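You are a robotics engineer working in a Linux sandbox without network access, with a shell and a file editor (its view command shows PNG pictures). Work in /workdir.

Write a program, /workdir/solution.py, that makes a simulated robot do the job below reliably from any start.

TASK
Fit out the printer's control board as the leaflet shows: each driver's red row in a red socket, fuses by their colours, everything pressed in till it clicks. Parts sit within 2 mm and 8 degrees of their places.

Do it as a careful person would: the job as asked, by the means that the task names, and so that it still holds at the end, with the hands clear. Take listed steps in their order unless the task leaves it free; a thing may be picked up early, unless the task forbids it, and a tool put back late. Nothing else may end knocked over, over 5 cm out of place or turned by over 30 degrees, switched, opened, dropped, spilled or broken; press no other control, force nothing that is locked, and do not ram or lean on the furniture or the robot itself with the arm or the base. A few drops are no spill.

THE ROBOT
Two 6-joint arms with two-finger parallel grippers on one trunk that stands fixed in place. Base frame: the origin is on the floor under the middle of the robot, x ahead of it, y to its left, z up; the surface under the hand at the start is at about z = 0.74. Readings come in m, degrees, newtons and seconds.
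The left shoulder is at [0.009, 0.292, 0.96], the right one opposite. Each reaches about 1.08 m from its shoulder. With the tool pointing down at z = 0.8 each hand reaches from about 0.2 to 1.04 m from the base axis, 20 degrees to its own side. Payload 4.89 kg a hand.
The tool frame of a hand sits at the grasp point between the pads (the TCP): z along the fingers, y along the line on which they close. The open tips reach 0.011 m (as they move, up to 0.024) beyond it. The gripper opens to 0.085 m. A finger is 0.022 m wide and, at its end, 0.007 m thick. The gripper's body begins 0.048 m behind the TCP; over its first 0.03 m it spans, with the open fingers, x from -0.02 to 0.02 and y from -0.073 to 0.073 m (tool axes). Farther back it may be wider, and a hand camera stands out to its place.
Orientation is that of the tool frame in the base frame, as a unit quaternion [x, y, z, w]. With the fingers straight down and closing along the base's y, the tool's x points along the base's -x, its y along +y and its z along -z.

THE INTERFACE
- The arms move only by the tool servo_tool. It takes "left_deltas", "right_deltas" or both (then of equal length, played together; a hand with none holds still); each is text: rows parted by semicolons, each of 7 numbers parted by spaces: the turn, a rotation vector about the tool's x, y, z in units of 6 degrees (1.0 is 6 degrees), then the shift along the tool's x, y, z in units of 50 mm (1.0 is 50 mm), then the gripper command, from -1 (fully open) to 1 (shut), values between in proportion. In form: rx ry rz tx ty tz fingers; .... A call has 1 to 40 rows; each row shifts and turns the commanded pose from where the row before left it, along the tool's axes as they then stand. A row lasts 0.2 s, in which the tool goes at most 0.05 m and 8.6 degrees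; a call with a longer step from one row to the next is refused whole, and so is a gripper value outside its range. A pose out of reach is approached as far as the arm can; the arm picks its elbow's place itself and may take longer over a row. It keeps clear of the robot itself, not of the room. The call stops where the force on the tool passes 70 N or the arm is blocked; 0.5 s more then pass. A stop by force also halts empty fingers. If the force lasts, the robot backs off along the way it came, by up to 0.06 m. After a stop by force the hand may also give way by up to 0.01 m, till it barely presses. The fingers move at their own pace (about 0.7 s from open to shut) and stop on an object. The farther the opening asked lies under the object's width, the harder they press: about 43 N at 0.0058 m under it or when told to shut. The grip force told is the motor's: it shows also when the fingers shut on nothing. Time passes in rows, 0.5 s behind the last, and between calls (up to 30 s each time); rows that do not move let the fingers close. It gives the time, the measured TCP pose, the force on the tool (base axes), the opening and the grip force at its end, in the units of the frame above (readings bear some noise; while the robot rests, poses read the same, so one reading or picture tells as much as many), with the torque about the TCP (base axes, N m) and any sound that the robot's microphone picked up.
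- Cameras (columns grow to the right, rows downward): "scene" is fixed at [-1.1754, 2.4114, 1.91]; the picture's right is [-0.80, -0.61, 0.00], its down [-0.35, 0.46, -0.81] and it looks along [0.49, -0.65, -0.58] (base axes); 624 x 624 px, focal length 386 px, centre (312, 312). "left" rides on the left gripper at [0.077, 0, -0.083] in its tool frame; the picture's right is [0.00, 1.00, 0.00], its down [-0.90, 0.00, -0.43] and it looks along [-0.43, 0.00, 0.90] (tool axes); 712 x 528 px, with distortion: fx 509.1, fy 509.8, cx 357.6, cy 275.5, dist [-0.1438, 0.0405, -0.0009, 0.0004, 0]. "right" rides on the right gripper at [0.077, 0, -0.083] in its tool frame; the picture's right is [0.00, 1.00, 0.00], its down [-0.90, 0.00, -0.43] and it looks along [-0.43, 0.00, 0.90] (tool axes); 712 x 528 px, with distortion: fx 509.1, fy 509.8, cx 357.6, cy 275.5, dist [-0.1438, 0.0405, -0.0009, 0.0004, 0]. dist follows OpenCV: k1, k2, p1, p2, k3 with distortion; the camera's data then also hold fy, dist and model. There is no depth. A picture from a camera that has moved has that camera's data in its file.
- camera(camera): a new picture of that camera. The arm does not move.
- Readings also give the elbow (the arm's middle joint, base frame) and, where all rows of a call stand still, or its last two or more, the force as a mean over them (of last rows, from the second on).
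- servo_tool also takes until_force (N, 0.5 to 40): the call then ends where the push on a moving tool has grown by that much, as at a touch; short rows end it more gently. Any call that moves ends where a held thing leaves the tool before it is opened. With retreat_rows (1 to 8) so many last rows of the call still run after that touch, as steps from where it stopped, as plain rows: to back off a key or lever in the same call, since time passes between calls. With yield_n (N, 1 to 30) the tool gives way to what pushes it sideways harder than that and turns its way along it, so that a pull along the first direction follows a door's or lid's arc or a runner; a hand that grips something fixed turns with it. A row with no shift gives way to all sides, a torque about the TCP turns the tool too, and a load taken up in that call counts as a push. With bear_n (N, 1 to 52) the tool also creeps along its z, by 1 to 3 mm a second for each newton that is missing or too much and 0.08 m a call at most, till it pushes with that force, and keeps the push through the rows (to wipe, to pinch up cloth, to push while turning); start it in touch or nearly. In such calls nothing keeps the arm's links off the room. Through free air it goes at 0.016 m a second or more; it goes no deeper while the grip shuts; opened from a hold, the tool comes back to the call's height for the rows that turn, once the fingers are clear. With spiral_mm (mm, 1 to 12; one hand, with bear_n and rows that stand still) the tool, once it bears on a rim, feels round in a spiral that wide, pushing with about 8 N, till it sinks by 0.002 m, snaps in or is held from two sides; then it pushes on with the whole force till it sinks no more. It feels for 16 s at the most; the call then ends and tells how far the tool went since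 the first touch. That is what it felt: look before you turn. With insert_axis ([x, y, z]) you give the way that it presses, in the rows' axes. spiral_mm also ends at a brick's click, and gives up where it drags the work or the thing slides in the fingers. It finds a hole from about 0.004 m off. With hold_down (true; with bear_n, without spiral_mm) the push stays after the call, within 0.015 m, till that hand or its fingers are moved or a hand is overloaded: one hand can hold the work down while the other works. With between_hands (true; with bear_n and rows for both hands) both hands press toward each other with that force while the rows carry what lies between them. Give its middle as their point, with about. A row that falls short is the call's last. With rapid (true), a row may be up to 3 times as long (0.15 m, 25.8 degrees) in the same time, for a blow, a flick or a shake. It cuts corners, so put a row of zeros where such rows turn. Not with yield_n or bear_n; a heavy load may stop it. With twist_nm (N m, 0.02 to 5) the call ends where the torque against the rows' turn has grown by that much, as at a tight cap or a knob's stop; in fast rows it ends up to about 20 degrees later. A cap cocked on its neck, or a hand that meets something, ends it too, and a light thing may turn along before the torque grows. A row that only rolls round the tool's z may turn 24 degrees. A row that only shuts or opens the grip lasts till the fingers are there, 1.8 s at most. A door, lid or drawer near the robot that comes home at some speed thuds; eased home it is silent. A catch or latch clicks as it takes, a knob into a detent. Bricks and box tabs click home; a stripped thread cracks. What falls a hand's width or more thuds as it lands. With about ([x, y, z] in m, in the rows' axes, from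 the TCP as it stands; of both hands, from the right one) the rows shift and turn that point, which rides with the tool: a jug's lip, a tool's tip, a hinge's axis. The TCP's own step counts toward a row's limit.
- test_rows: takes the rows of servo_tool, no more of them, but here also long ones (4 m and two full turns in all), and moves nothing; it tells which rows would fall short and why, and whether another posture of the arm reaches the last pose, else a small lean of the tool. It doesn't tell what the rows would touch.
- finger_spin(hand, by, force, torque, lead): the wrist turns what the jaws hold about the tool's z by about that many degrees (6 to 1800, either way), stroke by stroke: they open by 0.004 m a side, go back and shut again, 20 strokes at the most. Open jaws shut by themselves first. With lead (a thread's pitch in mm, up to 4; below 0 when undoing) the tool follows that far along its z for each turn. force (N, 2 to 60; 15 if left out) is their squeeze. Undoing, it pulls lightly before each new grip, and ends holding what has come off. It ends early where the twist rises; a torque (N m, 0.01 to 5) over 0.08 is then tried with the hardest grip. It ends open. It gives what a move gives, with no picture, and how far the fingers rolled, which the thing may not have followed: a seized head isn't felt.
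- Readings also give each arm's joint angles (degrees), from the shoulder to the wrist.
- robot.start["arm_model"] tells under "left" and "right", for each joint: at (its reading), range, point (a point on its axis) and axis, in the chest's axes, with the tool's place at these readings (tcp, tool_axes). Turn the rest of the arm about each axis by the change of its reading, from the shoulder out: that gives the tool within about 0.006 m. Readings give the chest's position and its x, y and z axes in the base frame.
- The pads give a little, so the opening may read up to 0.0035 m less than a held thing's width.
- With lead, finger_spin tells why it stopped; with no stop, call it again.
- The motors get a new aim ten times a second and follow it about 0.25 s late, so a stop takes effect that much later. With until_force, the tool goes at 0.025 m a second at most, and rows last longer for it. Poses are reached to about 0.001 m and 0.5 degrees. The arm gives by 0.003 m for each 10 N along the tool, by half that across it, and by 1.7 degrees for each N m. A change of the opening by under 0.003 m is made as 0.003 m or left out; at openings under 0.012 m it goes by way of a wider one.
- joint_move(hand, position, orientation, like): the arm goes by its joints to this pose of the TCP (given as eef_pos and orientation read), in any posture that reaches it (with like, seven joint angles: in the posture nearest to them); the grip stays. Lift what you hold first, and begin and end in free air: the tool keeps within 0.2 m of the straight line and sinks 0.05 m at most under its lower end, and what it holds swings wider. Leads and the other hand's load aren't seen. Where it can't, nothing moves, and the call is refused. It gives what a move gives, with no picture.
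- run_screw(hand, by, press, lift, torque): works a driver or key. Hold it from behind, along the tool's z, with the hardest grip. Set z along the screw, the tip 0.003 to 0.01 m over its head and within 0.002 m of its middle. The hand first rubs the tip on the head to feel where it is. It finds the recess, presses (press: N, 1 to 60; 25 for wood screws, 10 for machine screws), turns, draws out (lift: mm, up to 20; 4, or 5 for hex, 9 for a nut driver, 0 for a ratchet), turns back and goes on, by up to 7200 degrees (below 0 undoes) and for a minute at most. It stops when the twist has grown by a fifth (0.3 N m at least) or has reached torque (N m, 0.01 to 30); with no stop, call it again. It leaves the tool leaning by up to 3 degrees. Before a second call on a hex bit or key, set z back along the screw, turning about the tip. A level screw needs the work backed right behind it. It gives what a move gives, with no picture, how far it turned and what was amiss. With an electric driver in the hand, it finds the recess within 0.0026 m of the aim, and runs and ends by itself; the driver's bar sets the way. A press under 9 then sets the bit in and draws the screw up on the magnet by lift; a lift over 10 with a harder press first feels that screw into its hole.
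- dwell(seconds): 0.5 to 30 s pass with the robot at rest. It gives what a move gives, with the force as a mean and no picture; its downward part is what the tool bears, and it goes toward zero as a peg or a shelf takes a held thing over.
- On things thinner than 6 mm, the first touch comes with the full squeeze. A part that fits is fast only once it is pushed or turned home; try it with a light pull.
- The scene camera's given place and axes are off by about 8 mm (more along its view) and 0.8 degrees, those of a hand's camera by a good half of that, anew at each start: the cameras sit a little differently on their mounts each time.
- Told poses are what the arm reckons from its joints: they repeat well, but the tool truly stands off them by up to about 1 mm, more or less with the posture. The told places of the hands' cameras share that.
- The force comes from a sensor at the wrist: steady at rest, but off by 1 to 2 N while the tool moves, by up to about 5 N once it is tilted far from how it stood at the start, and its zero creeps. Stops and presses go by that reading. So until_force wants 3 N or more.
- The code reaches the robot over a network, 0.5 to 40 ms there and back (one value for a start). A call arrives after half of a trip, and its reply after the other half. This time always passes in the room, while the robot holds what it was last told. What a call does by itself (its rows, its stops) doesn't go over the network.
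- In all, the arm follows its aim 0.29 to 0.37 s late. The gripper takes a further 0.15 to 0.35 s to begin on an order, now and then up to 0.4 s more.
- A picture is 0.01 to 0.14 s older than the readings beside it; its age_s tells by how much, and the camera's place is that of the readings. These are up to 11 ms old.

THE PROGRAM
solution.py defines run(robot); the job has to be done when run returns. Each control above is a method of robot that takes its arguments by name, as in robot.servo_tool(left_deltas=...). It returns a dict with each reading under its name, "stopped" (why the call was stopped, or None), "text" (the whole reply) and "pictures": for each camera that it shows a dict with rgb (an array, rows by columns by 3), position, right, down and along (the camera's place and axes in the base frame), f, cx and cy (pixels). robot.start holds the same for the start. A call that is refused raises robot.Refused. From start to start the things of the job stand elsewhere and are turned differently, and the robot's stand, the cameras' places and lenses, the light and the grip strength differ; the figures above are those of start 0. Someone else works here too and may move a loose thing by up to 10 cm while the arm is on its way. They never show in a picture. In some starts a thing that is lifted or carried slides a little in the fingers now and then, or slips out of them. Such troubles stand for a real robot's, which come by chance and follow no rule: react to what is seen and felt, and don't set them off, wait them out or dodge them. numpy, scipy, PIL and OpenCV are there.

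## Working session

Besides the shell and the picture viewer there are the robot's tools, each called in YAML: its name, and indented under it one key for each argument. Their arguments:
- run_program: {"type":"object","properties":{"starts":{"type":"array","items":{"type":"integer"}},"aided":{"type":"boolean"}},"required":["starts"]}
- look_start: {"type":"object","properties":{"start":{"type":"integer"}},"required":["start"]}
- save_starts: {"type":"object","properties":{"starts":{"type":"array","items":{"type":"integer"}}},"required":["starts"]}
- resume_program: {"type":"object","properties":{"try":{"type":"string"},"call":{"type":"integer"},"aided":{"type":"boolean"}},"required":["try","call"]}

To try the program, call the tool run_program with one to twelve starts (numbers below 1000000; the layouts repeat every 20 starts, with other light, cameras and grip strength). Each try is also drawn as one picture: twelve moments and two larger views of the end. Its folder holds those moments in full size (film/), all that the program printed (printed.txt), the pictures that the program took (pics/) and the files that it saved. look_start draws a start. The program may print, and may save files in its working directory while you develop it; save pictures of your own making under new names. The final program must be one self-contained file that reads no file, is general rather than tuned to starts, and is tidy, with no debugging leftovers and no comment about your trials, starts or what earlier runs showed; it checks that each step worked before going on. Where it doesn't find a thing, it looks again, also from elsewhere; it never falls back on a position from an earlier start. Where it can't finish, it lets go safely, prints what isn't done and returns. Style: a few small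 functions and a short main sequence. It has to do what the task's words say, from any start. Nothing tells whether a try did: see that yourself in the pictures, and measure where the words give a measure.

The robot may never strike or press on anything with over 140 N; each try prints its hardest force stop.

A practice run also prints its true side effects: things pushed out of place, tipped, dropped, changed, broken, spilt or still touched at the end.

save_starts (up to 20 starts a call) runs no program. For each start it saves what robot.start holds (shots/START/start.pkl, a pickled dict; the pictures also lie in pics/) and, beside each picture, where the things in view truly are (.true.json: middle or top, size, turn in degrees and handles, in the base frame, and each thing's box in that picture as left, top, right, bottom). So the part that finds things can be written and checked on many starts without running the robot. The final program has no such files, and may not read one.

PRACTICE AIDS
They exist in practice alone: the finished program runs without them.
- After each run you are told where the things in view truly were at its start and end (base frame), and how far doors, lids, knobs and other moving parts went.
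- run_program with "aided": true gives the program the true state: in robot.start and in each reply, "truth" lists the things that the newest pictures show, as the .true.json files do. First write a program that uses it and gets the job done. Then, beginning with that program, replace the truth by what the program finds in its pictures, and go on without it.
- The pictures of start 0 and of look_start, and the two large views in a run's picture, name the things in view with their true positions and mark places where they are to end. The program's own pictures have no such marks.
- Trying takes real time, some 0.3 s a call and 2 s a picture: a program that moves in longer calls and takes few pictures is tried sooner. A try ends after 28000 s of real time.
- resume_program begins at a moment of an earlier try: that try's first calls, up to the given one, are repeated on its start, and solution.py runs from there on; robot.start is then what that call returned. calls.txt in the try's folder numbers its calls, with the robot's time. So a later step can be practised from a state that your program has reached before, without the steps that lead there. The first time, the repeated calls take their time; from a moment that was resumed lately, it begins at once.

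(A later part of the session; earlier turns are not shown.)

```bash
cd /workdir; tail -n +20 runs/016_start0/notes.txt | grep -v "\] part \|\] board" | sed 's/stopped in row \([0-9]*\).*/STOP \1/' | cut -c1-190
```

```text
[41] == checkpoint driver
[47] inspect 1.116 driver [713.25 -37.44 746.68] tilt 102.1 xz 0.98 yz -0.02 yaw 155.5 low -0.8 [ 1.16 -0.04 -0.65]
[47] plan 11.36 20.3 24.156 78.0 driver [663.37 -63.63 751.5 ] tilt 0.0 xz 0.00 yz 0.00 yaw 179.5 low 0.0
[49] lower [ 0.52  0.11 -1.23] [ 0.3 -0.8  0.8] None
[51] closed 20.3 20.3 [0.  0.3 2.5]
[54] lower [ 0.52 -0.35  2.82] [ 0.4 -1.3 -0.7] STOP 30
[57] == checkpoint driver
[63] inspect 1.12 driver [662.64 -63.23 751.9 ] tilt 0.9 xz -0.00 yz -0.02 yaw 178.4 low 0.2 [-0.73  0.4   0.4 ]
[63] plan 0.281 14.0 0.901 0.08 driver [ 898.82 -122.94  807.72] tilt 0.1 xz -0.00 yz 0.00 yaw -94.5 low 56.2
[65] lower [-0.03  0.    0.18] [-0.3  0.4  0. ] None
[67] closed 14.1 14.0 [-0.2  0.8  0.7]
[71] sight held [ 1.75  0.26 -0.46] [-0.52 -0.81  0.65] 0.788 board [-0.72  1.05  0.26] -0.053 0.569
[74] sight held [-0.24  0.02  0.42] [-0.03  0.12  0.04] 0.657 board [-0.12  0.11 -0.01] 0.042 0.509
[75] steer [ 0.01  0.16 -0.  ]
[75] steered [0.2  0.01 9.46] [0.07 0.21 0.05] [0.  0.3 0.1] 14.1 None [([0.898, -0.122, 0.817], -94.0, 1)]
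[76] lower [0.2 0.3 2.4] [ 0.3 -0.3  3.9] None
[76] touch [-0.27  0.26  0.85] [ 0.09 -0.11  0.05] [ 0.3 -0.3  3.9] 14.1 None [([0.898, -0.122, 0.808], -94.0, 1)]
[77] press 15 [ 898.2 -123.2  833. ] [-1.4 -1.3 14.2] None
[78] press 25 [ 898.3 -123.2  832.7] [ 0.  -1.5 23.9] None
[79] press 35 [ 898.3 -123.2  831. ] [-3.1 -2.4 33.2] snap
[79] pressed [-0.39  0.88 -1.34] [0.73 0.08 0.04] [-3.1 -2.4 33.2] 14.1 snap [([0.898, -0.122, 0.807], -94.0, 0)]
[84] == checkpoint red fuse
[90] inspect 1.071 red fuse [ 939.16 -335.87  741.58] tilt 89.0 xz -1.00 yz -0.03 yaw 125.3 low -1.2 [-1.18 -0.51 -1.07]
[90] plan 17.784 24.973 1.163 3.0 red fuse [663.37 -63.63 742.6 ] tilt 88.0 xz -1.00 yz 0.00 yaw 179.5 low 0.0
[92] lower [-0.22 -0.1   0.88] [ 0.  -0.2 -0.4] None
[94] closed 0.0 24.973 [-1.1  0.2  6.1]
[94] red fuse: the red fuse is not in the fingers
[122] rack thing [ 802.97 -320.61  745.5 ] tilt 0.0 xz 0.00 yz 0.00 yaw 89.7 low -0.0 [0.47 0.11 0.09 0.1 ] [11.83  9.75  9.02  8.69  8.22]
[122] == checkpoint red fuse
[128] inspect 1.092 red fuse [ 938.27 -345.69  742.64] tilt 88.8 xz -1.00 yz -0.02 yaw 94.9 low -0.1 [-2.43  2.75 -0.01]
[128] plan 11.751 19.0 1.249 0.0 red fuse [667.01 -48.4  742.6 ] tilt 88.0 xz -1.00 yz 0.00 yaw 179.6 low 0.0
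[130] lower [-0.22  0.36  0.99] [0.  0.4 0. ] None
[132] closed 19.2 19.0 [0.1 0.1 0.2]
[134] red fuse: the way was blocked: STOP 14
[162] rack thing [ 802.44 -322.51  745.5 ] tilt 0.0 xz 0.00 yz 0.00 yaw 89.2 low 0.0 [0.44 0.09 0.12 0.12] [12.47 10.35  9.47  9.04  8.63]
[162] == checkpoint red fuse
[168] inspect 0.835 red fuse [ 765.77 -226.58  748.33] tilt 179.6 xz 0.01 yz 0.00 yaw 45.5 low -1.2 [ 1.18  1.3  -1.24]
[168] red fuse: there is no way to take hold of the red fuse
[196] rack thing [ 800.38 -319.59  745.5 ] tilt 0.0 xz -0.00 yz 0.00 yaw 88.8 low 0.0 [0.51 0.1  0.09 0.15] [10.18  9.35  8.67  7.9   7.61]
[196] == checkpoint red fuse
[202] inspect 0.845 red fuse [ 765.83 -226.83  748.02] tilt 178.9 xz -0.01 yz -0.02 yaw -134.6 low -1.7 [ 0.09 -1.76 -1.48]
[202] red fuse: there is no way to take hold of the red fuse
[230] rack thing [ 803.06 -322.54  745.5 ] tilt 0.0 xz 0.00 yz 0.00 yaw 89.5 low -0.0 [0.39 0.15 0.09 0.1 ] [11.66  9.75  9.43  8.52  8.37]
[230] == checkpoint red fuse
[236] inspect 0.84 red fuse [ 765.87 -226.7   747.97] tilt 179.9 xz -0.00 yz 0.00 yaw -134.4 low -1.6 [ 1.12 -1.13 -1.58]
[236] red fuse: there is no way to take hold of the red fuse
[264] rack thing [ 802.34 -320.33  745.5 ] tilt 0.0 xz 0.00 yz 0.00 yaw 89.4 low 0.0 [0.54 0.1  0.12 0.16] [12.99 11.11  8.97  8.68  8.56]
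[264] == checkpoint red fuse
[272] inspect 0.887 red fuse [ 765.69 -226.05  750.51] tilt 178.4 xz -0.01 yz -0.03 yaw -134.1 low 0.7 [ 1.97 -0.73  0.9 ]
[272] plan 20.611 5.4 13.555 78.0 red fuse [663.17 -63.22 749.5 ] tilt 90.0 xz 0.00 yz 1.00 yaw -0.4 low 0.0
[274] lower [ 0.02 -0.23 -1.18] [ 0.2 -0.4 -0.1] None
[276] closed 4.8 5.4 [ 0.3 -0.1 -0.2]
[279] lower [ 0.61 -1.11 79.09] [ 0.7 -1.6 -1. ] STOP 7
[279] red fuse: something is in the way on the table
[280] == checkpoint blue fuse
[286] inspect 1.173 blue fuse [ 699.   -391.93  742.58] tilt 86.9 xz -1.00 yz -0.00 yaw -89.3 low -0.1 [ 0.1  -0.37 -0.17]
[286] plan 11.614 19.0 1.101 0.0 blue fuse [663.17 -63.22 742.6 ] tilt 88.0 xz -1.00 yz 0.00 yaw 179.6 low 0.0
[288] lower [-0.35 -0.12  0.  ] [-0.4  0.4  0.1] None
[290] closed 19.2 19.0 [0.3 0.  0.2]
[293] lower [-0.08 -1.94  3.14] [-0.2 -0.3  0.4] STOP 29
[296] == checkpoint blue fuse
[302] inspect 1.129 blue fuse [663.41 -64.97 742.35] tilt 88.5 xz -1.00 yz 0.02 yaw 178.7 low -0.4 [ 0.24 -1.75 -0.25]
[302] plan 5.291 19.0 76.408 12.0 blue fuse [ 852.96 -127.31  805.05] tilt 0.1 xz -0.00 yz -0.00 yaw -94.3 low 55.5
[304] lower [-0.12  0.04 -1.35] [ 0.3 -1.1  0.6] None
[306] closed 18.9 19.0 [ 0.3 -0.9  0.3]
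[310] sight held [-0.49  0.41 -0.76] [-0.31 -1.82  0.3 ] 0.608 board [-0.53 -0.46  0.47] 0.015 0.657
[313] sight held [ 1.05 -0.04 -1.52] [-0.3   0.14  0.7 ] 0.805 board [ 0.26 -0.11  0.15] -0.02 0.64
[314] steer [-0.52  0.91  0.  ]
[315] steer [-0.31  0.78  0.  ]
[316] steer [ 0.28 -0.9   0.  ]
[317] steer [-0.13 -0.49  0.  ]
[318] steer [-0.22 -0.49  0.  ]
[319] steer [-0.08  0.75  0.  ]
[319] steered [0.74 0.14 8.53] [-0.14  0.09 -0.06] [-0.8 -0.8  1.2] 18.9 None []
[320] lower [ 1.3 -0.6  8.3] [-0.7  0.2  0.5] STOP 5
[320] touch [0.78 0.61 6.77] [ 0.03 -0.07 -0.04] [-0.7  0.2  0.5] 18.9 None []
[323] sight held [ 0.22 -0.01 -0.37] [ 0.08 -0.12  0.19] 0.819 board [-0.28  0.19  0.14] 0.014 0.64
[324] steer [ 0.39  0.38 -0.  ]
[325] steer [ 0.33 -1.34 -0.  ]
[326] steer [-0.11 -0.12 -0.  ]
[326] steered [-0.15  0.06  9.44] [ 0.2  -0.04  0.27] [-0.1 -0.5 -0.2] 18.9 None []
[327] lower [-0.2  0.8  7.8] [-0.6 -0.3  0. ] STOP 7
[327] touch [-0.14  0.47  6.3 ] [0.05 0.12 0.09] [-0.6 -0.3  0. ] 18.9 None []
[330] sight held [ 0.39  0.01 -0.32] [ 0.22  1.81 -0.12] 0.68 board [ 0.1  -0.32 -0.06] 0.016 0.644
[331] steer [ 0.47  0.44 -0.  ]
[332] steer [-0.33  0.23 -0.  ]
[333] steer [-0.03  0.03 -0.  ]
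[333] steered [-0.01  0.    9.61] [ 0.06 -0.08  0.23] [ 0.1 -1.6  0.6] 18.9 None []
[334] lower [-0.1 -0.7  8.4] [ 0.  -0.4  0.4] STOP 6
[334] touch [0.09 0.12 6.91] [ 0.06 -0.08  0.23] [ 0.  -0.4  0.4] 18.9 None []
[334] blue fuse: the blue fuse does not go in
[337] lower [0.28 1.04 3.05] [ 0.5 -1.7  0.4] STOP 30
[367] rack thing [ 800.33 -320.67  745.5 ] tilt 0.0 xz 0.00 yz 0.00 yaw 89.7 low 0.0 [0.44 0.1  0.11 0.09] [11.73  9.66  8.94  8.34  8.09]
[367] == checkpoint blue fuse
[374] inspect 1.136 blue fuse [663.33 -63.52 743.28] tilt 88.1 xz -1.00 yz 0.00 yaw 178.0 low 0.7 [1.36 0.46 0.65]
[374] plan 5.183 19.0 76.05 12.0 blue fuse [ 852.76 -127.29  805.23] tilt 0.1 xz -0.00 yz 0.00 yaw -94.3 low 55.7
[376] lower [ 0.56 -1.21 -0.62] [ 0.3 -1.1 -0.9] None
[378] closed 18.9 19.0 [ 0.4 -1.2 -0.6]
[380] blue fuse: the way was blocked: STOP 15
[414] rack thing [ 802.63 -322.28  745.5 ] tilt 0.0 xz 0.00 yz 0.00 yaw 89.2 low 0.0 [0.47 0.1  0.12 0.13] [12.42 10.46  9.63  9.03  8.7 ]
[414] == checkpoint blue fuse
[420] inspect 1.15 blue fuse [618.06  -3.73 743.33] tilt 88.2 xz -1.00 yz 0.01 yaw -84.8 low 0.6 [ 2.14 -0.12  0.68]
[420] plan 13.341 19.1 2.019 2.0 blue fuse [664.3  122.96 742.6 ] tilt 88.0 xz -1.00 yz 0.00 yaw 179.6 low 0.0
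[422] lower [ 0.26  1.06 -0.91] [0.  0.1 0. ] None
[424] closed 12.8 19.1 [-0.6 -0.4  3.6]
[425] blue fuse: the blue fuse is not in the fingers
[453] rack thing [ 799.97 -319.47  745.5 ] tilt 0.0 xz -0.00 yz 0.00 yaw 88.9 low -0.0 [0.51 0.09 0.08 0.09] [10.27  9.46  8.42  7.97  7.72]
[453] == checkpoint blue fuse
[459] inspect 1.109 blue fuse [605.8   10.98 742.89] tilt 88.3 xz -1.00 yz -0.00 yaw -155.3 low 0.3 [ 0.38 -0.48  0.28]
[459] plan 5.191 19.0 76.169 12.0 blue fuse [ 853.04 -127.12  805.16] tilt 0.1 xz -0.00 yz -0.00 yaw 85.7 low 55.6
[461] lower [ 1.23  0.42 -0.27] [ 0.6 -1.8  0.6] None
[463] closed 18.9 19.0 [ 0.9 -1.5  0.8]
[467] sight held [ 1.25  0.25 -2.07] [-0.11 -0.46  0.38] 0.715 board [-0.94  0.15  0.55] 0.032 0.644
[470] sight held [ 0.68  0.04 -1.1 ] [ 0.   -0.8   0.15] 0.793 board [ 0.01 -0.01  0.07] -0.045 0.613
[471] steer [-1.67 -0.81 -0.  ]
[472] steer [-0.17  0.37 -0.  ]
[473] steer [ 0.63 -0.33 -0.  ]
[474] steer [ 0.03  0.17 -0.  ]
[474] steered [-0.19  0.04 10.03] [-0.14  0.1   0.01] [0.  0.  0.9] 18.9 None [([0.852, -0.127, 0.814], 86.0, 1)]
[475] lower [-0.2 -0.2  6.3] [1.  0.8 0.6] STOP 8
[475] touch [ 0.03 -0.55  5.88] [-0.14 -0.06  0.01] [1.  0.8 0.6] 18.9 None [([0.852, -0.127, 0.81], 86.0, 1)]
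[478] sight held [ 0.29  0.03 -0.45] [ 0.01 -0.37  0.03] 0.758 board [-0.11  0.2   0.2 ] 0.028 0.625
[479] steer [0.04 0.2  0.  ]
[479] steered [-0.19  0.03  8.87] [-0.07  0.38  0.12] [0.4 1.2 1.5] 18.9 None [([0.851, -0.127, 0.813], 86.0, 2)]
[480] lower [ 0.2 -0.   7.9] [0.3 1.2 1.7] STOP 6
[480] touch [-0.1  -0.23  6.32] [-0.22  0.21  0.1 ] [0.3 1.2 1.7] 18.9 None [([0.852, -0.127, 0.81], 86.0, 2)]
[483] sight held [-0.12  0.03  0.18] [-0.08  0.09 -0.04] 0.779 board [ 0.14 -0.05 -0.08] -0.022 0.621
[484] steer [ 0.12 -0.02  0.  ]
[484] steered [-0.05  0.12  9.09] [ 0.02 -0.22  0.1 ] [0.  0.1 1.4] 18.9 None [([0.851, -0.127, 0.813], 86.0, 2)]
[485] lower [ 0.1 -0.4  7.7] [0.7 0.3 0.9] STOP 6
[485] touch [-0.32 -0.1   6.29] [ 0.02 -0.22  0.1 ] [0.7 0.3 0.9] 18.9 None [([0.852, -0.127, 0.81], 86.0, 2)]
[485] blue fuse: the blue fuse does not go in
[488] lower [0.93 0.42 2.63] [ 0.5 -0.7  1.4] STOP 29
[524] rack thing [ 802.88 -321.08  745.5 ] tilt 0.0 xz 0.00 yz 0.00 yaw 89.9 low 0.0 [0.43 0.11 0.11 0.08] [11.43  9.7   9.34  8.7   8.4 ]
[524] == checkpoint blue fuse
[530] inspect 1.113 blue fuse [605.16  10.95 742.76] tilt 88.1 xz -1.00 yz 0.01 yaw -155.8 low 0.1 [ 1.08 -0.76  0.11]
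[530] plan 5.166 19.0 78.975 9.0 blue fuse [ 852.7  -127.24  804.95] tilt 0.1 xz -0.00 yz 0.00 yaw 85.7 low 55.4
[532] lower [-0.21  0.28  0.12] [ 0.1 -1.6  0.2] None
[534] closed 18.9 19.0 [ 0.2 -1.3  0.5]
[538] sight held [ 1.3   0.24 -0.49] [-0.1  -0.86  0.27] 0.737 board [-0.58  0.26  0.77] 0.06 0.675
[541] sight held [ 0.28  0.03 -0.85] [ 0.01 -1.83 -0.02] 0.685 board [-0.16 -0.01  0.19] -0.033 0.61
[542] steer [ 0.46 -0.51  0.  ]
[543] steer [ 0.56 -0.61  0.  ]
[544] steer [0.16 0.09 0.  ]
[544] steered [-0.12  0.16  8.72] [ 0.02  0.07 -0.19] [-0.1  0.   0.3] 18.9 None [([0.851, -0.127, 0.813], 86.0, 3)]
[545] lower [-0.5  0.5  7.5] [0.  0.2 1.1] STOP 6
[545] touch [-0.37 -0.37  6.09] [-0.07 -0.17 -0.04] [0.  0.2 1.1] 18.9 None [([0.852, -0.127, 0.81], 86.0, 3)]
[548] sight held [ 0.25  0.06 -0.34] [-0.09 -0.16 -0.04] 0.676 board [ 0.14 -0.03 -0.  ] -0.02 0.617
[549] steer [ 0.34 -0.25  0.  ]
[550] steer [-0.11  0.    0.  ]
[550] steered [-0.03 -0.09  9.08] [-0.16 -0.02 -0.16] [0.2 0.8 0.7] 18.9 None [([0.852, -0.127, 0.813], 86.0, 2)]
[551] lower [0.5 0.2 7.9] [0.6 0.5 1.9] STOP 7
[551] touch [ 0.04 -0.85  6.38] [-0.17 -0.03 -0.  ] [0.6 0.5 1.9] 18.9 None [([0.852, -0.127, 0.81], 86.0, 2)]
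[554] sight held [ 0.1  -0.01 -0.19] [ 0.04 -0.23  0.01] 0.675 board [ 0.    0.26 -0.06] 0.002 0.626
[555] steer [ 0.93  0.2  -0.  ]
[556] steer [-0.21 -0.25 -0.  ]
[557] steer [-0.11 -0.25 -0.  ]
[557] steered [ 0.23 -0.11  9.2 ] [ 0.2   0.04 -0.05] [-0.2 -1.   1.1] 18.9 None [([0.852, -0.127, 0.813], 86.0, 2)]
[558] lower [-0.1 -0.1  7.8] [ 0.2 -0.3  1.1] STOP 7
[558] touch [-0.11 -0.3   6.32] [ 0.28 -0.04 -0.04] [ 0.2 -0.3  1.1] 18.9 None [([0.852, -0.127, 0.81], 86.0, 2)]
[558] blue fuse: the blue fuse does not go in
[561] lower [0.29 0.28 3.02] [ 0.8 -1.6  0.9] STOP 29
[597] rack thing [ 802.4  -322.25  745.5 ] tilt 0.0 xz 0.00 yz 0.00 yaw 89.4 low 0.0 [0.44 0.1  0.14 0.11] [12.03 10.03  9.46  9.11  8.59]
[597] == checkpoint blue fuse
[603] inspect 1.076 blue fuse [605.64  11.48 743.08] tilt 88.4 xz -1.00 yz -0.01 yaw -155.9 low 0.5 [ 1.83 -0.42  0.56]
[603] plan 5.217 19.0 76.288 12.0 blue fuse [ 852.78 -127.05  805.33] tilt 0.1 xz -0.00 yz 0.00 yaw 85.7 low 55.8
[605] lower [-0.03 -0.24 -1.56] [ 0.6 -1.2  0.7] None
[607] closed 18.9 19.0 [ 0.8 -1.5  1.2]
[611] sight held [ 0.53  0.24 -1.25] [-0.14 -1.11  0.28] 0.839 board [-0.78  0.08  0.44] 0.076 0.647
[614] sight held [ 0.32  0.09 -0.49] [-0.18 -0.28  0.03] 0.775 board [-0.03  0.12 -0.01] -0.071 0.61
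[615] steer [-0.52 -0.32 -0.  ]
[616] steer [ 0.28 -0.12 -0.  ]
[617] steer [ 0.28 -0.12  0.  ]
[618] steer [ 0.28 -0.12 -0.  ]
[619] steer [ 0.28  0.08 -0.  ]
[619] steered [-0.13  0.3  10.1 ] [-0.13 -0.01 -0.12] [0.  0.7 0.9] 18.9 None [([0.851, -0.127, 0.814], 86.0, 2)]
[620] lower [-0.2  0.4  7.6] [-0.1  0.4  1.7] STOP 7
[620] touch [-0.18 -0.1   6.1 ] [-0.14 -0.02 -0.05] [-0.1  0.4  1.7] 18.9 None [([0.852, -0.127, 0.81], 86.0, 2)]
[623] sight held [ 0.1   0.03 -0.15] [-0.11 -0.04 -0.02] 0.777 board [ 0.12 -0.1   0.1 ] -0.009 0.609
[624] steer [ 0.24  0.4  -0.  ]
[625] steer [0.14 0.4  0.  ]
[626] steer [0.24 0.3  0.  ]
[627] steer [-0.56  0.    0.  ]
[628] steer [-0.1  -0.05  0.  ]
[628] steered [ 0.08 -0.11  9.07] [ 0.13  0.42 -0.07] [ 0.2 -1.   1.7] 18.9 None [([0.852, -0.127, 0.813], 86.0, 1)]
[629] lower [ 0.4 -0.3  7.7] [ 0.7 -0.2  1. ] STOP 7
[629] touch [ 0.35 -0.36  6.09] [ 0.22  0.34 -0.06] [ 0.7 -0.2  1. ] 18.9 None [([0.852, -0.127, 0.81], 86.0, 1)]
[632] sight held [-0.04 -0.   -0.  ] [-0.02 -0.26 -0.1 ] 0.773 board [ 0.05 -0.07 -0.02] 0.008 0.62
[633] steer [ 0.44 -0.28 -0.  ]
[634] steer [ 0.44 -0.18 -0.  ]
[635] steer [-0.21  0.66  0.  ]
[636] steer [ 0.49 -0.24  0.  ]
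[637] steer [-0.56  0.02  0.  ]
[638] steer [-0.46  0.02  0.  ]
[638] steered [-0.03 -0.46  8.91] [ 0.11 -0.16  0.1 ] [-0.4 -0.2  1.3] 18.9 None [([0.852, -0.127, 0.813], 86.0, 3)]
[639] lower [ 0.4 -0.2  8. ] [0.6 0.  1.8] STOP 7
[639] touch [-0.12 -1.01  6.49] [ 0.02 -0.08  0.09] [0.6 0.  1.8] 18.9 None [([0.852, -0.127, 0.81], 86.0, 3)]
[639] blue fuse: the blue fuse does not go in
[642] lower [-0.63  1.26  1.84] [ 0.1 -1.1  1.3] STOP 29
[645] == checkpoint relay
[651] inspect 1.25 relay [ 759.63 -448.39  747.86] tilt 89.1 xz -0.01 yz 1.00 yaw 33.8 low -0.2 [ 0.92  1.12 -0.11]
[651] plan 10.736 31.5 1.206 0.0 relay [664.32 116.7  747.75] tilt 90.0 xz 0.00 yz 1.00 yaw 179.6 low 0.0
[653] lower [-1.28 -0.24  0.14] [-0.2  0.3  0.6] None
[655] closed 31.7 31.5 [-0.4  0.2  0.8]
[658] lower [-1.32 -0.31  3.45] [-0.2  0.3  1.4] STOP 29
[661] == checkpoint relay
[667] inspect 1.014 relay [662.75 116.99 747.76] tilt 89.7 xz 0.01 yz 1.00 yaw 178.8 low -0.2 [-1.58  0.29  0.01]
[667] plan 3.71 22.0 77.615 12.002 relay [ 845.65 -186.65  810.12] tilt 0.2 xz -0.00 yz 0.00 yaw 85.7 low 54.4
[669] lower [ 1.6   0.73 -0.88] [ 0.  -1.2  0.1] None
[671] closed 22.1 22.0 [ 0.2 -1.2  0.2]
[675] sight held [ 0.57  0.04 -1.01] [0.16 6.4  0.01] 0.702 board [ 0.18 -0.38 -0.61] -0.055 0.57
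[678] sight held [ 0.23 -0.06 -0.25] [-0.15  0.17  0.28] 0.65 board [ 0.09 -0.01 -0.25] -0.093 0.544
[679] steer [ 0.9   0.36 -0.  ]
[680] steer [ 0.6   0.36 -0.  ]
[681] steer [-0.4  -0.24 -0.  ]
< truncated lines 217-353 >
[972] steered [-0.06  0.09 10.68] [-0.19  0.25 -0.31] [ 0.5 -0.1  0.6] 22.1 None [([0.846, -0.186, 0.821], 85.0, 6)]
[973] lower [ 0.1 -0.   7.7] [ 0.6 -0.3  1. ] STOP 7
[973] touch [ 0.07 -0.19  6.27] [-0.17 -0.22 -0.34] [ 0.6 -0.3  1. ] 22.1 None [([0.846, -0.186, 0.816], 85.0, 6)]
[976] sight held [-0.01  0.01  0.01] [-0.    0.1   0.05] 0.67 board [ 0.12 -0.1   0.17] 0.053 0.593
[977] steer [ 0.04 -0.25 -0.  ]
[977] steered [ 0.28  0.03 10.22] [-0.06 -0.1   0.01] [ 0.4 -0.6  0. ] 22.1 None [([0.846, -0.186, 0.82], 86.0, 6)]
[978] lower [0.1 0.  8. ] [ 1.  -0.6  1.9] STOP 6
[978] touch [ 0.08 -0.17  6.52] [-0.06 -0.1   0.01] [ 1.  -0.6  1.9] 22.1 None [([0.846, -0.186, 0.817], 86.0, 6)]
[978] relay: the relay does not go in
[981] lower [-0.92 -1.11  2.23] [ 1.  -1.   0.7] STOP 29
[1011] rack thing [ 802.29 -322.42  745.5 ] tilt 0.0 xz 0.00 yz 0.00 yaw 89.2 low 0.0 [0.46 0.1  0.12 0.12] [12.16 10.17  9.75  9.05  8.74]
[1011] == checkpoint relay
[1017] inspect 1.131 relay [669.91 119.36 748.34] tilt 89.2 xz 0.01 yz 1.00 yaw 175.9 low 0.4 [ 0.45 -0.2   0.48]
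[1017] plan 3.676 22.0 77.173 12.0 relay [ 846.48 -186.22  809.35] tilt 0.1 xz -0.00 yz 0.00 yaw 85.6 low 53.6
[1019] lower [-1.05  0.54 -0.56] [ 0.6 -1.7  0.4] None
[1021] closed 22.1 22.0 [ 0.4 -1.5  0.6]
[1025] sight held [ 0.28 -0.11  1.54] [-0.12  0.68  0.26] 0.76 board [-0.67 -0.35  0.35] 0.03 0.558
[1028] sight held [ 0.23  0.02 -0.08] [-0.06  6.39  0.18] 0.625 board [-0.05 -0.17  0.04] 0.024 0.524
[1029] steer [ 0.35 -1.72  0.  ]
[1030] steer [ 0.55 -0.12  0.  ]
[1031] steer [ 0.05  0.38 -0.  ]
[1032] steer [-0.75  0.08  0.  ]
[1033] steer [ 0.85 -0.32  0.  ]
[1034] steer [-0.75  0.18  0.  ]
[1034] steered [-0.09 -0.77  9.85] [0.   0.12 0.22] [ 0.6  0.1 -0.1] 22.1 None [([0.846, -0.186, 0.82], 86.0, 6)]
[1035] lower [-0.1  1.6  7.8] [0.4 0.  1.1] STOP 6
[1035] touch [ 0.2  -0.65  6.25] [0.   0.12 0.22] [0.4 0.  1.1] 22.1 None [([0.846, -0.186, 0.817], 86.0, 6)]
[1038] sight held [-0.08 -0.04 -0.08] [ 0.04 -6.59  0.05] 0.757 board [ 0.04  0.09 -0.27] 0.008 0.56
[1039] steer [-0.16  0.24  0.  ]
[1039] steered [-0.23 -0.19  9.67] [-0.05 -0.27 -0.32] [ 0.5  0.3 -0.1] 22.1 None [([0.846, -0.186, 0.82], 86.0, 0)]
[1040] lower [ 0.5 -0.3  7.5] [1.  0.4 1. ] STOP 7
[1040] touch [-0.11 -0.58  5.97] [-0.05 -0.27 -0.32] [1.  0.4 1. ] 22.1 None [([0.846, -0.186, 0.816], 86.0, 0)]
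[1043] sight held [0.11 0.08 0.04] [ 0.05  6.59 -0.04] 0.602 board [ 0.19 -0.07  0.18] 0.109 0.54
[1044] steer [0.42 0.03 0.  ]
[1045] steer [0.41 0.05 0.  ]
[1046] steer [-0.19 -0.25  0.  ]
[1047] steer [-0.19 -0.25 -0.  ]
[1048] steer [0.51 0.15 0.  ]
[1049] steer [ 0.01 -0.15 -0.  ]
[1049] steered [ 0.21 -0.01 10.54] [0.08 0.11 0.11] [ 0.6 -0.3  0.4] 22.1 None [([0.846, -0.186, 0.821], 86.0, 6)]
[1050] lower [-0.3 -0.3  8.5] [0.5 0.2 1.1] STOP 6
[1050] touch [-0.63 -0.69  7.  ] [-0.17  0.22  0.09] [0.5 0.2 1.1] 22.1 None [([0.847, -0.187, 0.817], 86.0, 7)]
[1050] relay: the relay does not go in
[1053] lower [-1.05  0.74  2.44] [ 0.9 -1.3  1.3] STOP 30
[1056] == checkpoint plug
[1064] inspect 1.245 plug [ 642.53 -378.4   747.3 ] tilt 90.9 xz -0.01 yz -1.00 yaw -97.6 low 1.6 [ 0.62 -0.18  1.67]
[1064] plan 9.259 20.2 63.883 27.0 plug [ 659.99 -505.7   750.7 ] tilt 0.0 xz 0.00 yz 0.00 yaw -0.4 low 0.0
[1066] lower [1.84 0.8  0.64] [ 1.1 -0.2  2.8] None
[1068] closed 20.3 20.2 [ 1.4 -0.2  2.6]
[1070] plug: the way was blocked: STOP 19
[1104] rack thing [ 802.79 -321.32  745.5 ] tilt 0.0 xz 0.00 yz 0.00 yaw 90.5 low -0.0 [0.43 0.15 0.11 0.12] [11.68  9.8   9.16  8.56  8.34]
[1104] == checkpoint plug
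[1110] inspect 1.21 plug [ 703.64 -264.04  745.92] tilt 90.6 xz -0.00 yz 1.00 yaw 32.2 low 0.3 [0.51 0.81 0.35]
[1110] plan 9.972 20.2 39.598 51.0 plug [ 664.1  -482.86  750.7 ] tilt 0.0 xz 0.00 yz 0.00 yaw 89.6 low 0.0
[1112] lower [-0.92 -1.06 -0.62] [0.  1.  0.5] None
[1114] closed 20.3 20.2 [-0.1  1.2  0.8]
[1117] lower [ 0.05 -1.49  1.67] [ 1.1 -1.2  0.9] STOP 30
[1120] == checkpoint plug
[1126] inspect 0.937 plug [ 664.04 -484.01  751.65] tilt 2.1 xz -0.01 yz 0.04 yaw 89.8 low 0.8 [-0.06 -1.15  0.95]
[1126] plan 0.649 11.0 2.14 0.015 plug [ 839.61 -215.88  805.59] tilt 0.1 xz 0.00 yz 0.00 yaw -94.4 low 54.9
[1128] lower [ 0.14 -2.02 -1.4 ] [0.6 1.2 1.1] None
[1130] closed 11.2 11.0 [0.3 0.4 0.8]
[1134] sight held [-1.19 -0.22 -1.24] [-0.93 -0.42  0.19] 0.703 board [0.36 0.11 0.13] 0.044 0.654
[1137] sight held [ 0.69  0.06 -1.08] [-0.33 -0.5   0.24] 0.703 board [-0.11  0.04  0.25] 0.035 0.608
[1138] steer [-1.19  0.08 -0.  ]
[1139] steer [-0.19  0.28 -0.  ]
[1140] steer [ 0.01 -0.22 -0.  ]
[1140] steered [-0.19 -0.03 10.33] [ 0.1  -0.25 -0.4 ] [0.8 0.5 0.6] 11.2 None [([0.84, -0.216, 0.815], -94.0, 2)]
[1141] lower [0.9 0.  8.1] [0.6 0.5 0.9] STOP 6
[1141] touch [-0.09 -0.22  6.63] [ 0.1  -0.25 -0.4 ] [0.6 0.5 0.9] 11.2 None [([0.84, -0.216, 0.811], -94.0, 2)]
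[1144] sight held [ 0.08 -0.06 -0.09] [0.09 0.02 0.11] 0.707 board [-0.19  0.14  0.05] -0.002 0.614
[1145] steer [-0.02 -0.15 -0.  ]
[1145] steered [-0.12  0.01 10.25] [ 0.16 -0.19 -0.03] [0.6 0.8 0.6] 11.2 None [([0.84, -0.216, 0.815], -94.0, 2)]
[1146] lower [-0.1  0.6  8. ] [0.5 0.4 1.4] STOP 6
[1146] touch [-0.43 -0.02  6.55] [ 0.16 -0.19 -0.03] [0.5 0.4 1.4] 11.2 None [([0.84, -0.216, 0.811], -94.0, 2)]
[1149] sight held [-0.05  0.02  0.08] [-0.19  0.07  0.1 ] 0.699 board [ 0.28  0.1  -0.14] 0.011 0.623
[1150] steer [-0.24  0.62 -0.  ]
[1151] steer [ 0.36 -0.28  0.  ]
[1152] steer [-0.04  0.12 -0.  ]
[1152] steered [ 0.15  0.05 10.5 ] [-0.08  0.3  -0.14] [1.3 0.2 1.1] 11.2 None [([0.84, -0.216, 0.815], -94.0, 2)]
[1153] lower [-0.2 -0.4  8.2] [1.2 0.5 0.8] STOP 7
[1153] touch [-0.05 -0.16  6.7 ] [-0.08  0.3  -0.14] [1.2 0.5 0.8] 11.2 None [([0.84, -0.216, 0.811], -94.0, 2)]
[1153] plug: the plug does not go in
[1156] lower [ 2.64 -2.12  1.8 ] [1.1 0.  1. ] STOP 29
[1192] rack thing [ 802.39 -322.3   745.5 ] tilt 0.0 xz 0.00 yz -0.00 yaw 89.1 low 0.0 [0.46 0.1  0.13 0.12] [12.44 10.31  9.64  8.96  8.7 ]
[1192] == checkpoint plug
[1198] inspect 1.15 plug [ 658.67 -230.94  744.73] tilt 90.0 xz 0.00 yz -1.00 yaw -168.4 low -0.7 [ 2.15 -0.1  -0.91]
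[1198] plan 16.681 21.3 0.022 0.0 plug [ 661.43 -278.88  745.45] tilt 90.0 xz 0.00 yz -1.00 yaw 179.6 low 0.0
[1200] lower [ 0.33 -0.35  0.04] [0.3 0.5 1.3] None
[1202] closed 22.1 21.3 [0.6 0.3 0.9]
[1205] lower [-0.03 -0.52  2.62] [1.1 0.4 0.6] STOP 30
[1208] == checkpoint plug
[1214] inspect 1.093 plug [ 661.65 -278.8   746.42] tilt 90.0 xz -0.01 yz -1.00 yaw 179.1 low 0.9 [0.21 0.08 0.97]
[1214] plan 9.269 20.2 63.046 27.0 plug [ 661.43 -278.88  750.7 ] tilt 0.0 xz 0.00 yz 0.00 yaw -0.4 low 0.0
[1216] lower [-0.38 -0.36 -0.71] [ 1.3 -1.2  0.3] None
[1218] closed 20.3 20.2 [ 1.2 -1.3 -0.1]
[1221] lower [-1.41 -0.02  3.34] [1.  0.4 1.6] STOP 27
[1224] == checkpoint plug
[1230] inspect 0.956 plug [ 659.72 -278.6   751.2 ] tilt 2.7 xz -0.00 yz 0.05 yaw -0.7 low 0.4 [-1.71  0.28  0.5 ]
[1230] plan 0.65 11.0 2.754 0.013 plug [ 839.5  -215.91  805.44] tilt 0.1 xz 0.00 yz 0.00 yaw -94.4 low 54.7
[1232] lower [-0.2   0.96  0.76] [0.4 0.4 0.5] None
[1234] closed 11.5 11.0 [0.4 0.1 0.6]
[1238] sight held [ 0.78 -0.36 -0.23] [ 0.42  0.79 -0.16] 0.708 board [0.45 0.26 0.33] 0.038 0.655
[1241] sight held [ 0.2  -0.15 -0.54] [ 0.62 -0.54 -0.03] 0.738 board [-0.09  0.06  0.34] 0.027 0.613
[1242] steer [ 0.02 -0.72 -0.  ]
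[1243] steer [ 0.82 -0.12 -0.  ]
[1244] steer [-0.58  0.28 -0.  ]
[1245] steer [ 0.32 -0.82 -0.  ]
[1246] steer [ 0.32  0.58 -0.  ]
[1247] steer [-0.08  0.08 -0.  ]
[1247] steered [ 0.11  0.08 11.53] [0.01 0.43 0.05] [1.3 0.5 0.2] 11.5 None [([0.84, -0.217, 0.816], -94.0, 4)]
[1248] lower [-0.4  0.2  8.1] [1.2 0.9 1.3] STOP 7
[1248] touch [0.17 0.39 6.63] [0.01 0.43 0.05] [1.2 0.9 1.3] 11.5 None [([0.84, -0.217, 0.812], -94.0, 3)]
[1251] sight held [-0.12 -0.    0.19] [0.08 0.   0.25] 0.712 board [-0.03 -0.07 -0.16] -0.002 0.629
[1252] steer [-0.01 -0.07 -0.  ]
[1252] steered [-0.04  0.   10.47] [-0.13 -0.27 -0.2 ] [0.6 0.4 1.1] 11.5 None [([0.84, -0.216, 0.815], -94.0, 3)]
[1253] lower [ 0.3 -0.1  8.3] [1.2 0.7 1.3] STOP 6
[1253] touch [0.23 0.23 6.77] [-0.13 -0.27 -0.2 ] [1.2 0.7 1.3] 11.5 None [([0.84, -0.216, 0.811], -94.0, 3)]
[1256] sight held [ 0.1  -0.03 -0.16] [0.05 0.04 0.25] 0.726 board [-0.    0.04 -0.21] -0.008 0.634
[1257] steer [ 0.29 -0.44  0.  ]
[1258] steer [-0.11  0.56  0.  ]
[1259] steer [ 0.19 -0.44  0.  ]
[1260] steer [ 0.09 -0.44  0.  ]
[1261] steer [0.09 0.56 0.  ]
[1262] steer [ 0.49 -0.64  0.  ]
[1262] steered [-0.57 -0.54  9.94] [0.13 0.12 0.05] [0.8 0.4 0.2] 11.5 None [([0.839, -0.216, 0.814], -94.0, 3)]
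[1263] lower [-0.6  0.4  8.4] [0.7 0.2 1.2] STOP 5
[1263] touch [-0.46  0.02  6.94] [0.21 0.04 0.05] [0.7 0.2 1.2] 11.5 None [([0.84, -0.216, 0.811], -94.0, 2)]
[1263] plug: the plug does not go in
[1266] lower [-0.7   0.26  3.56] [1.  0.5 0.7] STOP 29
[1296] rack thing [ 800.39 -320.05  745.5 ] tilt 0.0 xz 0.00 yz -0.00 yaw 89.1 low -0.0 [0.46 0.1  0.09 0.12] [10.99  9.9   8.95  8.73  8.64]
[1296] == checkpoint plug
[1302] inspect 0.95 plug [ 659.03 -278.24  751.88] tilt 1.8 xz -0.01 yz 0.03 yaw -1.4 low 1.0 [-2.63 -0.91  1.12]
[1302] plan 0.647 11.0 1.797 0.041 plug [ 839.45 -215.97  805.35] tilt 0.1 xz -0.00 yz 0.00 yaw -94.4 low 54.6
[1304] lower [-1.26  0.5  -0.83] [0.5 0.9 0.8] None
[1306] closed 11.5 11.0 [0.9 1.  0.7]
[1310] sight held [-0.89 -0.35 -0.79] [ 0.14 -0.37 -0.06] 0.736 board [0.39 0.17 0.46] 0.089 0.64
[1313] sight held [ 0.41 -0.01 -0.71] [-0.02 -0.41  0.3 ] 0.761 board [-0.43  0.32  0.14] 0.041 0.603
[1314] steer [ 0.86 -0.74  0.  ]
[1315] steer [ 0.16 -0.04  0.  ]
[1315] steered [-0.02 -0.16  9.31] [-0.09  0.05 -0.22] [0.4 0.7 0.5] 11.5 None [([0.839, -0.216, 0.814], -94.0, 3)]
[1316] lower [-0.1  0.8  8.1] [1.2 0.7 0.8] STOP 6
[1316] touch [-0.27  0.53  6.61] [-0.09  0.05 -0.22] [1.2 0.7 0.8] 11.2 None [([0.84, -0.216, 0.811], -94.0, 2)]
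[1319] sight held [-0.    0.02 -0.06] [-0.19 -0.03  0.24] 0.75 board [ 0.37 -0.12  0.13] -0.003 0.622
[1320] steer [ 1.07  0.07 -0.  ]
[1321] steer [ 0.27 -0.83 -0.  ]
[1322] steer [-0.43  0.37 -0.  ]
[1323] steer [ 0.27 -0.43 -0.  ]
[1324] steer [-0.23  0.47 -0.  ]
[1325] steer [ 0.07 -0.43 -0.  ]
[1325] steered [-0.41 -0.1  10.11] [0.09 0.07 0.02] [ 0.4  1.1 -0.1] 11.2 None [([0.84, -0.216, 0.815], -94.0, 2)]
[1326] lower [-0.7  0.7  8. ] [0.6 1.2 1.2] STOP 6
[1326] touch [-0.53  0.09  6.51] [0.09 0.07 0.02] [0.6 1.2 1.2] 11.2 None [([0.84, -0.216, 0.811], -94.0, 2)]
[1329] sight held [-0.02 -0.08  0.06] [ 0.19  0.18 -0.03] 0.711 board [-0.12  0.02 -0.25] -0.007 0.633
[1330] steer [-0.14  0.28  0.  ]
[1331] steer [-0.34  0.08  0.  ]
[1332] steer [ 0.86  0.28 -0.  ]
[1333] steer [-0.04 -0.52 -0.  ]
[1334] steer [-0.34 -0.22  0.  ]
[1335] steer [-0.44 -0.02 -0.  ]
[1335] steered [-0.03  0.44 10.17] [-0.11  0.29  0.06] [0.9 1.  0.4] 11.2 None [([0.84, -0.216, 0.815], -94.0, 2)]
[1336] lower [ 0.1 -0.3  8.3] [1.1 0.8 0.6] STOP 6
[1336] touch [0.19 0.06 6.77] [-0.11  0.29  0.06] [1.1 0.8 0.6] 11.2 None [([0.84, -0.216, 0.811], -94.0, 2)]
[1336] plug: the plug does not go in
[1338] plug: the way was blocked: STOP 13
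[1366] rack thing [ 802.48 -322.75  745.5 ] tilt 0.0 xz -0.00 yz 0.00 yaw 89.4 low 0.0 [0.45 0.1  0.12 0.14] [12.59 10.89  9.32  8.86  8.6 ]
[1366] == checkpoint plug
[1372] inspect 1.229 plug [ 658.11 -261.77  745.72] tilt 90.9 xz -0.02 yz 1.00 yaw 163.9 low -0.1 [2.   0.19 0.03]
[1372] plan 9.273 20.2 63.918 27.0 plug [ 665.22 -273.96  750.7 ] tilt 0.0 xz 0.00 yz 0.00 yaw -0.4 low 0.0
[1374] lower [ 0.12 -0.16  0.83] [ 1.3 -0.8 -0.4] None
[1376] closed 20.3 20.2 [ 1.2 -0.6 -0.4]
[1379] lower [-0.04 -0.68  3.38] [0.4 0.6 0.1] STOP 29
[1382] == checkpoint plug
[1388] inspect 1.001 plug [ 665.1  -275.13  750.81] tilt 2.0 xz -0.00 yz 0.04 yaw 0.4 low 0.0 [-0.12 -1.17  0.11]
[1388] plan 0.646 11.0 2.048 0.042 plug [ 839.22 -215.99  805.32] tilt 0.1 xz -0.00 yz 0.00 yaw -94.4 low 54.6
[1390] lower [ 0.1  -1.26  0.65] [0.7 0.8 0.7] None
[1392] closed 11.2 11.0 [0.4 1.1 0.8]
[1396] sight held [ 0.34 -0.52  0.25] [-0.47  0.11  0.25] 0.574 board [0.8  0.15 0.35] 0.099 0.657
[1399] sight held [ 0.52  0.51 -0.57] [-1.86  0.4   1.14] 0.712 board [-0.37  0.3   0.21] 0.03 0.624
[1400] steer [-0.58  2.05 -0.  ]
[1401] steer [ 0.61  0.46 -0.  ]
[1402] steer [-0.29 -0.04 -0.  ]
[1402] steered [-0.06  0.29 10.52] [ 0.06  0.02 -0.25] [0.1 1.  0.1] 11.2 None [([0.84, -0.216, 0.816], -93.0, 1)]
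[1403] lower [-0.9  0.2  7.3] [0.8 0.7 1.2] STOP 7
[1403] touch [-0.12 -0.22  5.92] [ 0.06  0.02 -0.25] [0.8 0.7 1.2] 11.2 None [([0.84, -0.216, 0.811], -93.0, 1)]
[1406] sight held [ 0.46  0.05 -0.71] [-0.42 -0.26  0.07] 0.689 board [ 0.18 -0.24  0.08] 0.02 0.606
[1407] steer [-1.17  0.21  0.  ]
[1408] steer [ 0.2  -0.15 -0.  ]
[1408] steered [-0.12 -0.21 10.92] [-0.25 -0.12 -0.33] [0.5 0.9 0.4] 11.2 None [([0.84, -0.216, 0.816], -93.0, 2)]
[1409] lower [ 0.7 -0.1  8.2] [1.3 1.4 0.6] STOP 7
[1409] touch [-0.01 -0.4   6.72] [-0.25 -0.12 -0.33] [1.3 1.4 0.6] 11.2 None [([0.84, -0.216, 0.811], -93.0, 2)]
[1412] sight held [ 0.04 -0.06 -0.07] [ 0.   -0.05 -0.14] 0.661 board [ 0.02  0.11 -0.15] 0.013 0.612
[1413] steer [ 0.33 -0.14 -0.  ]
[1414] steer [-0.17  0.46 -0.  ]
[1415] steer [ 0.23 -0.44  0.  ]
[1416] steer [-0.47  0.26 -0.  ]
[1417] steer [ 0.03 -0.24 -0.  ]
[1417] steered [-0.21 -0.04 10.1 ] [0.14 0.15 0.36] [0.  1.1 0.6] 11.2 None [([0.84, -0.216, 0.815], -93.0, 2)]
[1418] lower [-0.2  0.4  8. ] [0.6 1.  0.4] STOP 7
[1418] touch [-0.51 -0.16  6.51] [0.14 0.15 0.36] [0.6 1.  0.4] 11.2 None [([0.84, -0.216, 0.811], -93.0, 2)]
[1418] plug: the plug does not go in
[1421] lower [ 0.1  -0.26  3.75] [0.1 1.2 0.8] STOP 28
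[1424] == checkpoint fan mount
[1430] inspect 1.031 fan mount [ 680.34 -163.97  747.66] tilt 0.5 xz -0.00 yz -0.01 yaw 34.2 low -0.1 [ 0.52 -0.04 -0.5 ]
[1430] plan 0.731 40.0 0.495 0.027 fan mount [ 894.5  -177.58  834.08] tilt 0.1 xz -0.00 yz -0.00 yaw 85.7 low 86.6
[1432] lower [ 0.34 -0.59  0.64] [0.8 1.  0.1] None
[1434] closed 40.0 40.0 [0.4 0.9 0.3]
[1438] sight held [ 0.72  0.12 -0.2 ] [-0.85  0.44  0.26] 0.682 board [-0.02 -0.75  0.29] -0.015 0.597
[1441] sight held [ 0.09 -0.01 -0.09] [-0.19  0.03  0.02] 0.686 board [-0.13  0.03 -0.01] 0.027 0.589
[1442] steer [ 0.24  0.52 -0.  ]
[1443] steer [-0.66 -0.08 -0.  ]
[1444] steer [ 0.34  0.72 -0.  ]
[1445] steer [ 0.84 -0.28 -0.  ]
[1446] steer [-0.76 -0.58 -0.  ]
[1447] steer [ 0.24  0.22 -0.  ]
[1447] steered [-0.26  0.22  9.31] [ 0.03  0.22 -0.16] [ 1.   1.1 -0.1] 40.0 None [([0.894, -0.177, 0.843], 86.0, 0)]
[1448] lower [-0.3 -0.7  1.9] [0.8 0.6 2. ] None
[1448] touch [-0.56  0.11  0.41] [-0.13  0.06  0.01] [0.8 0.6 2. ] 40.0 None [([0.894, -0.177, 0.834], 86.0, 1)]
[1449] press 15 [ 893.9 -178.   854.9] [ 0.   0.7 15. ] None
[1450] press 25 [ 894.  -178.3  853.6] [-0.5 -0.2 23.2] snap
[1450] pressed [-0.65  0.09 -1.39] [0.04 0.06 0.01] [-0.5 -0.2 23.2] 40.0 snap [([0.894, -0.177, 0.833], 86.0, 0)]
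[1455] cpu 570.967
```

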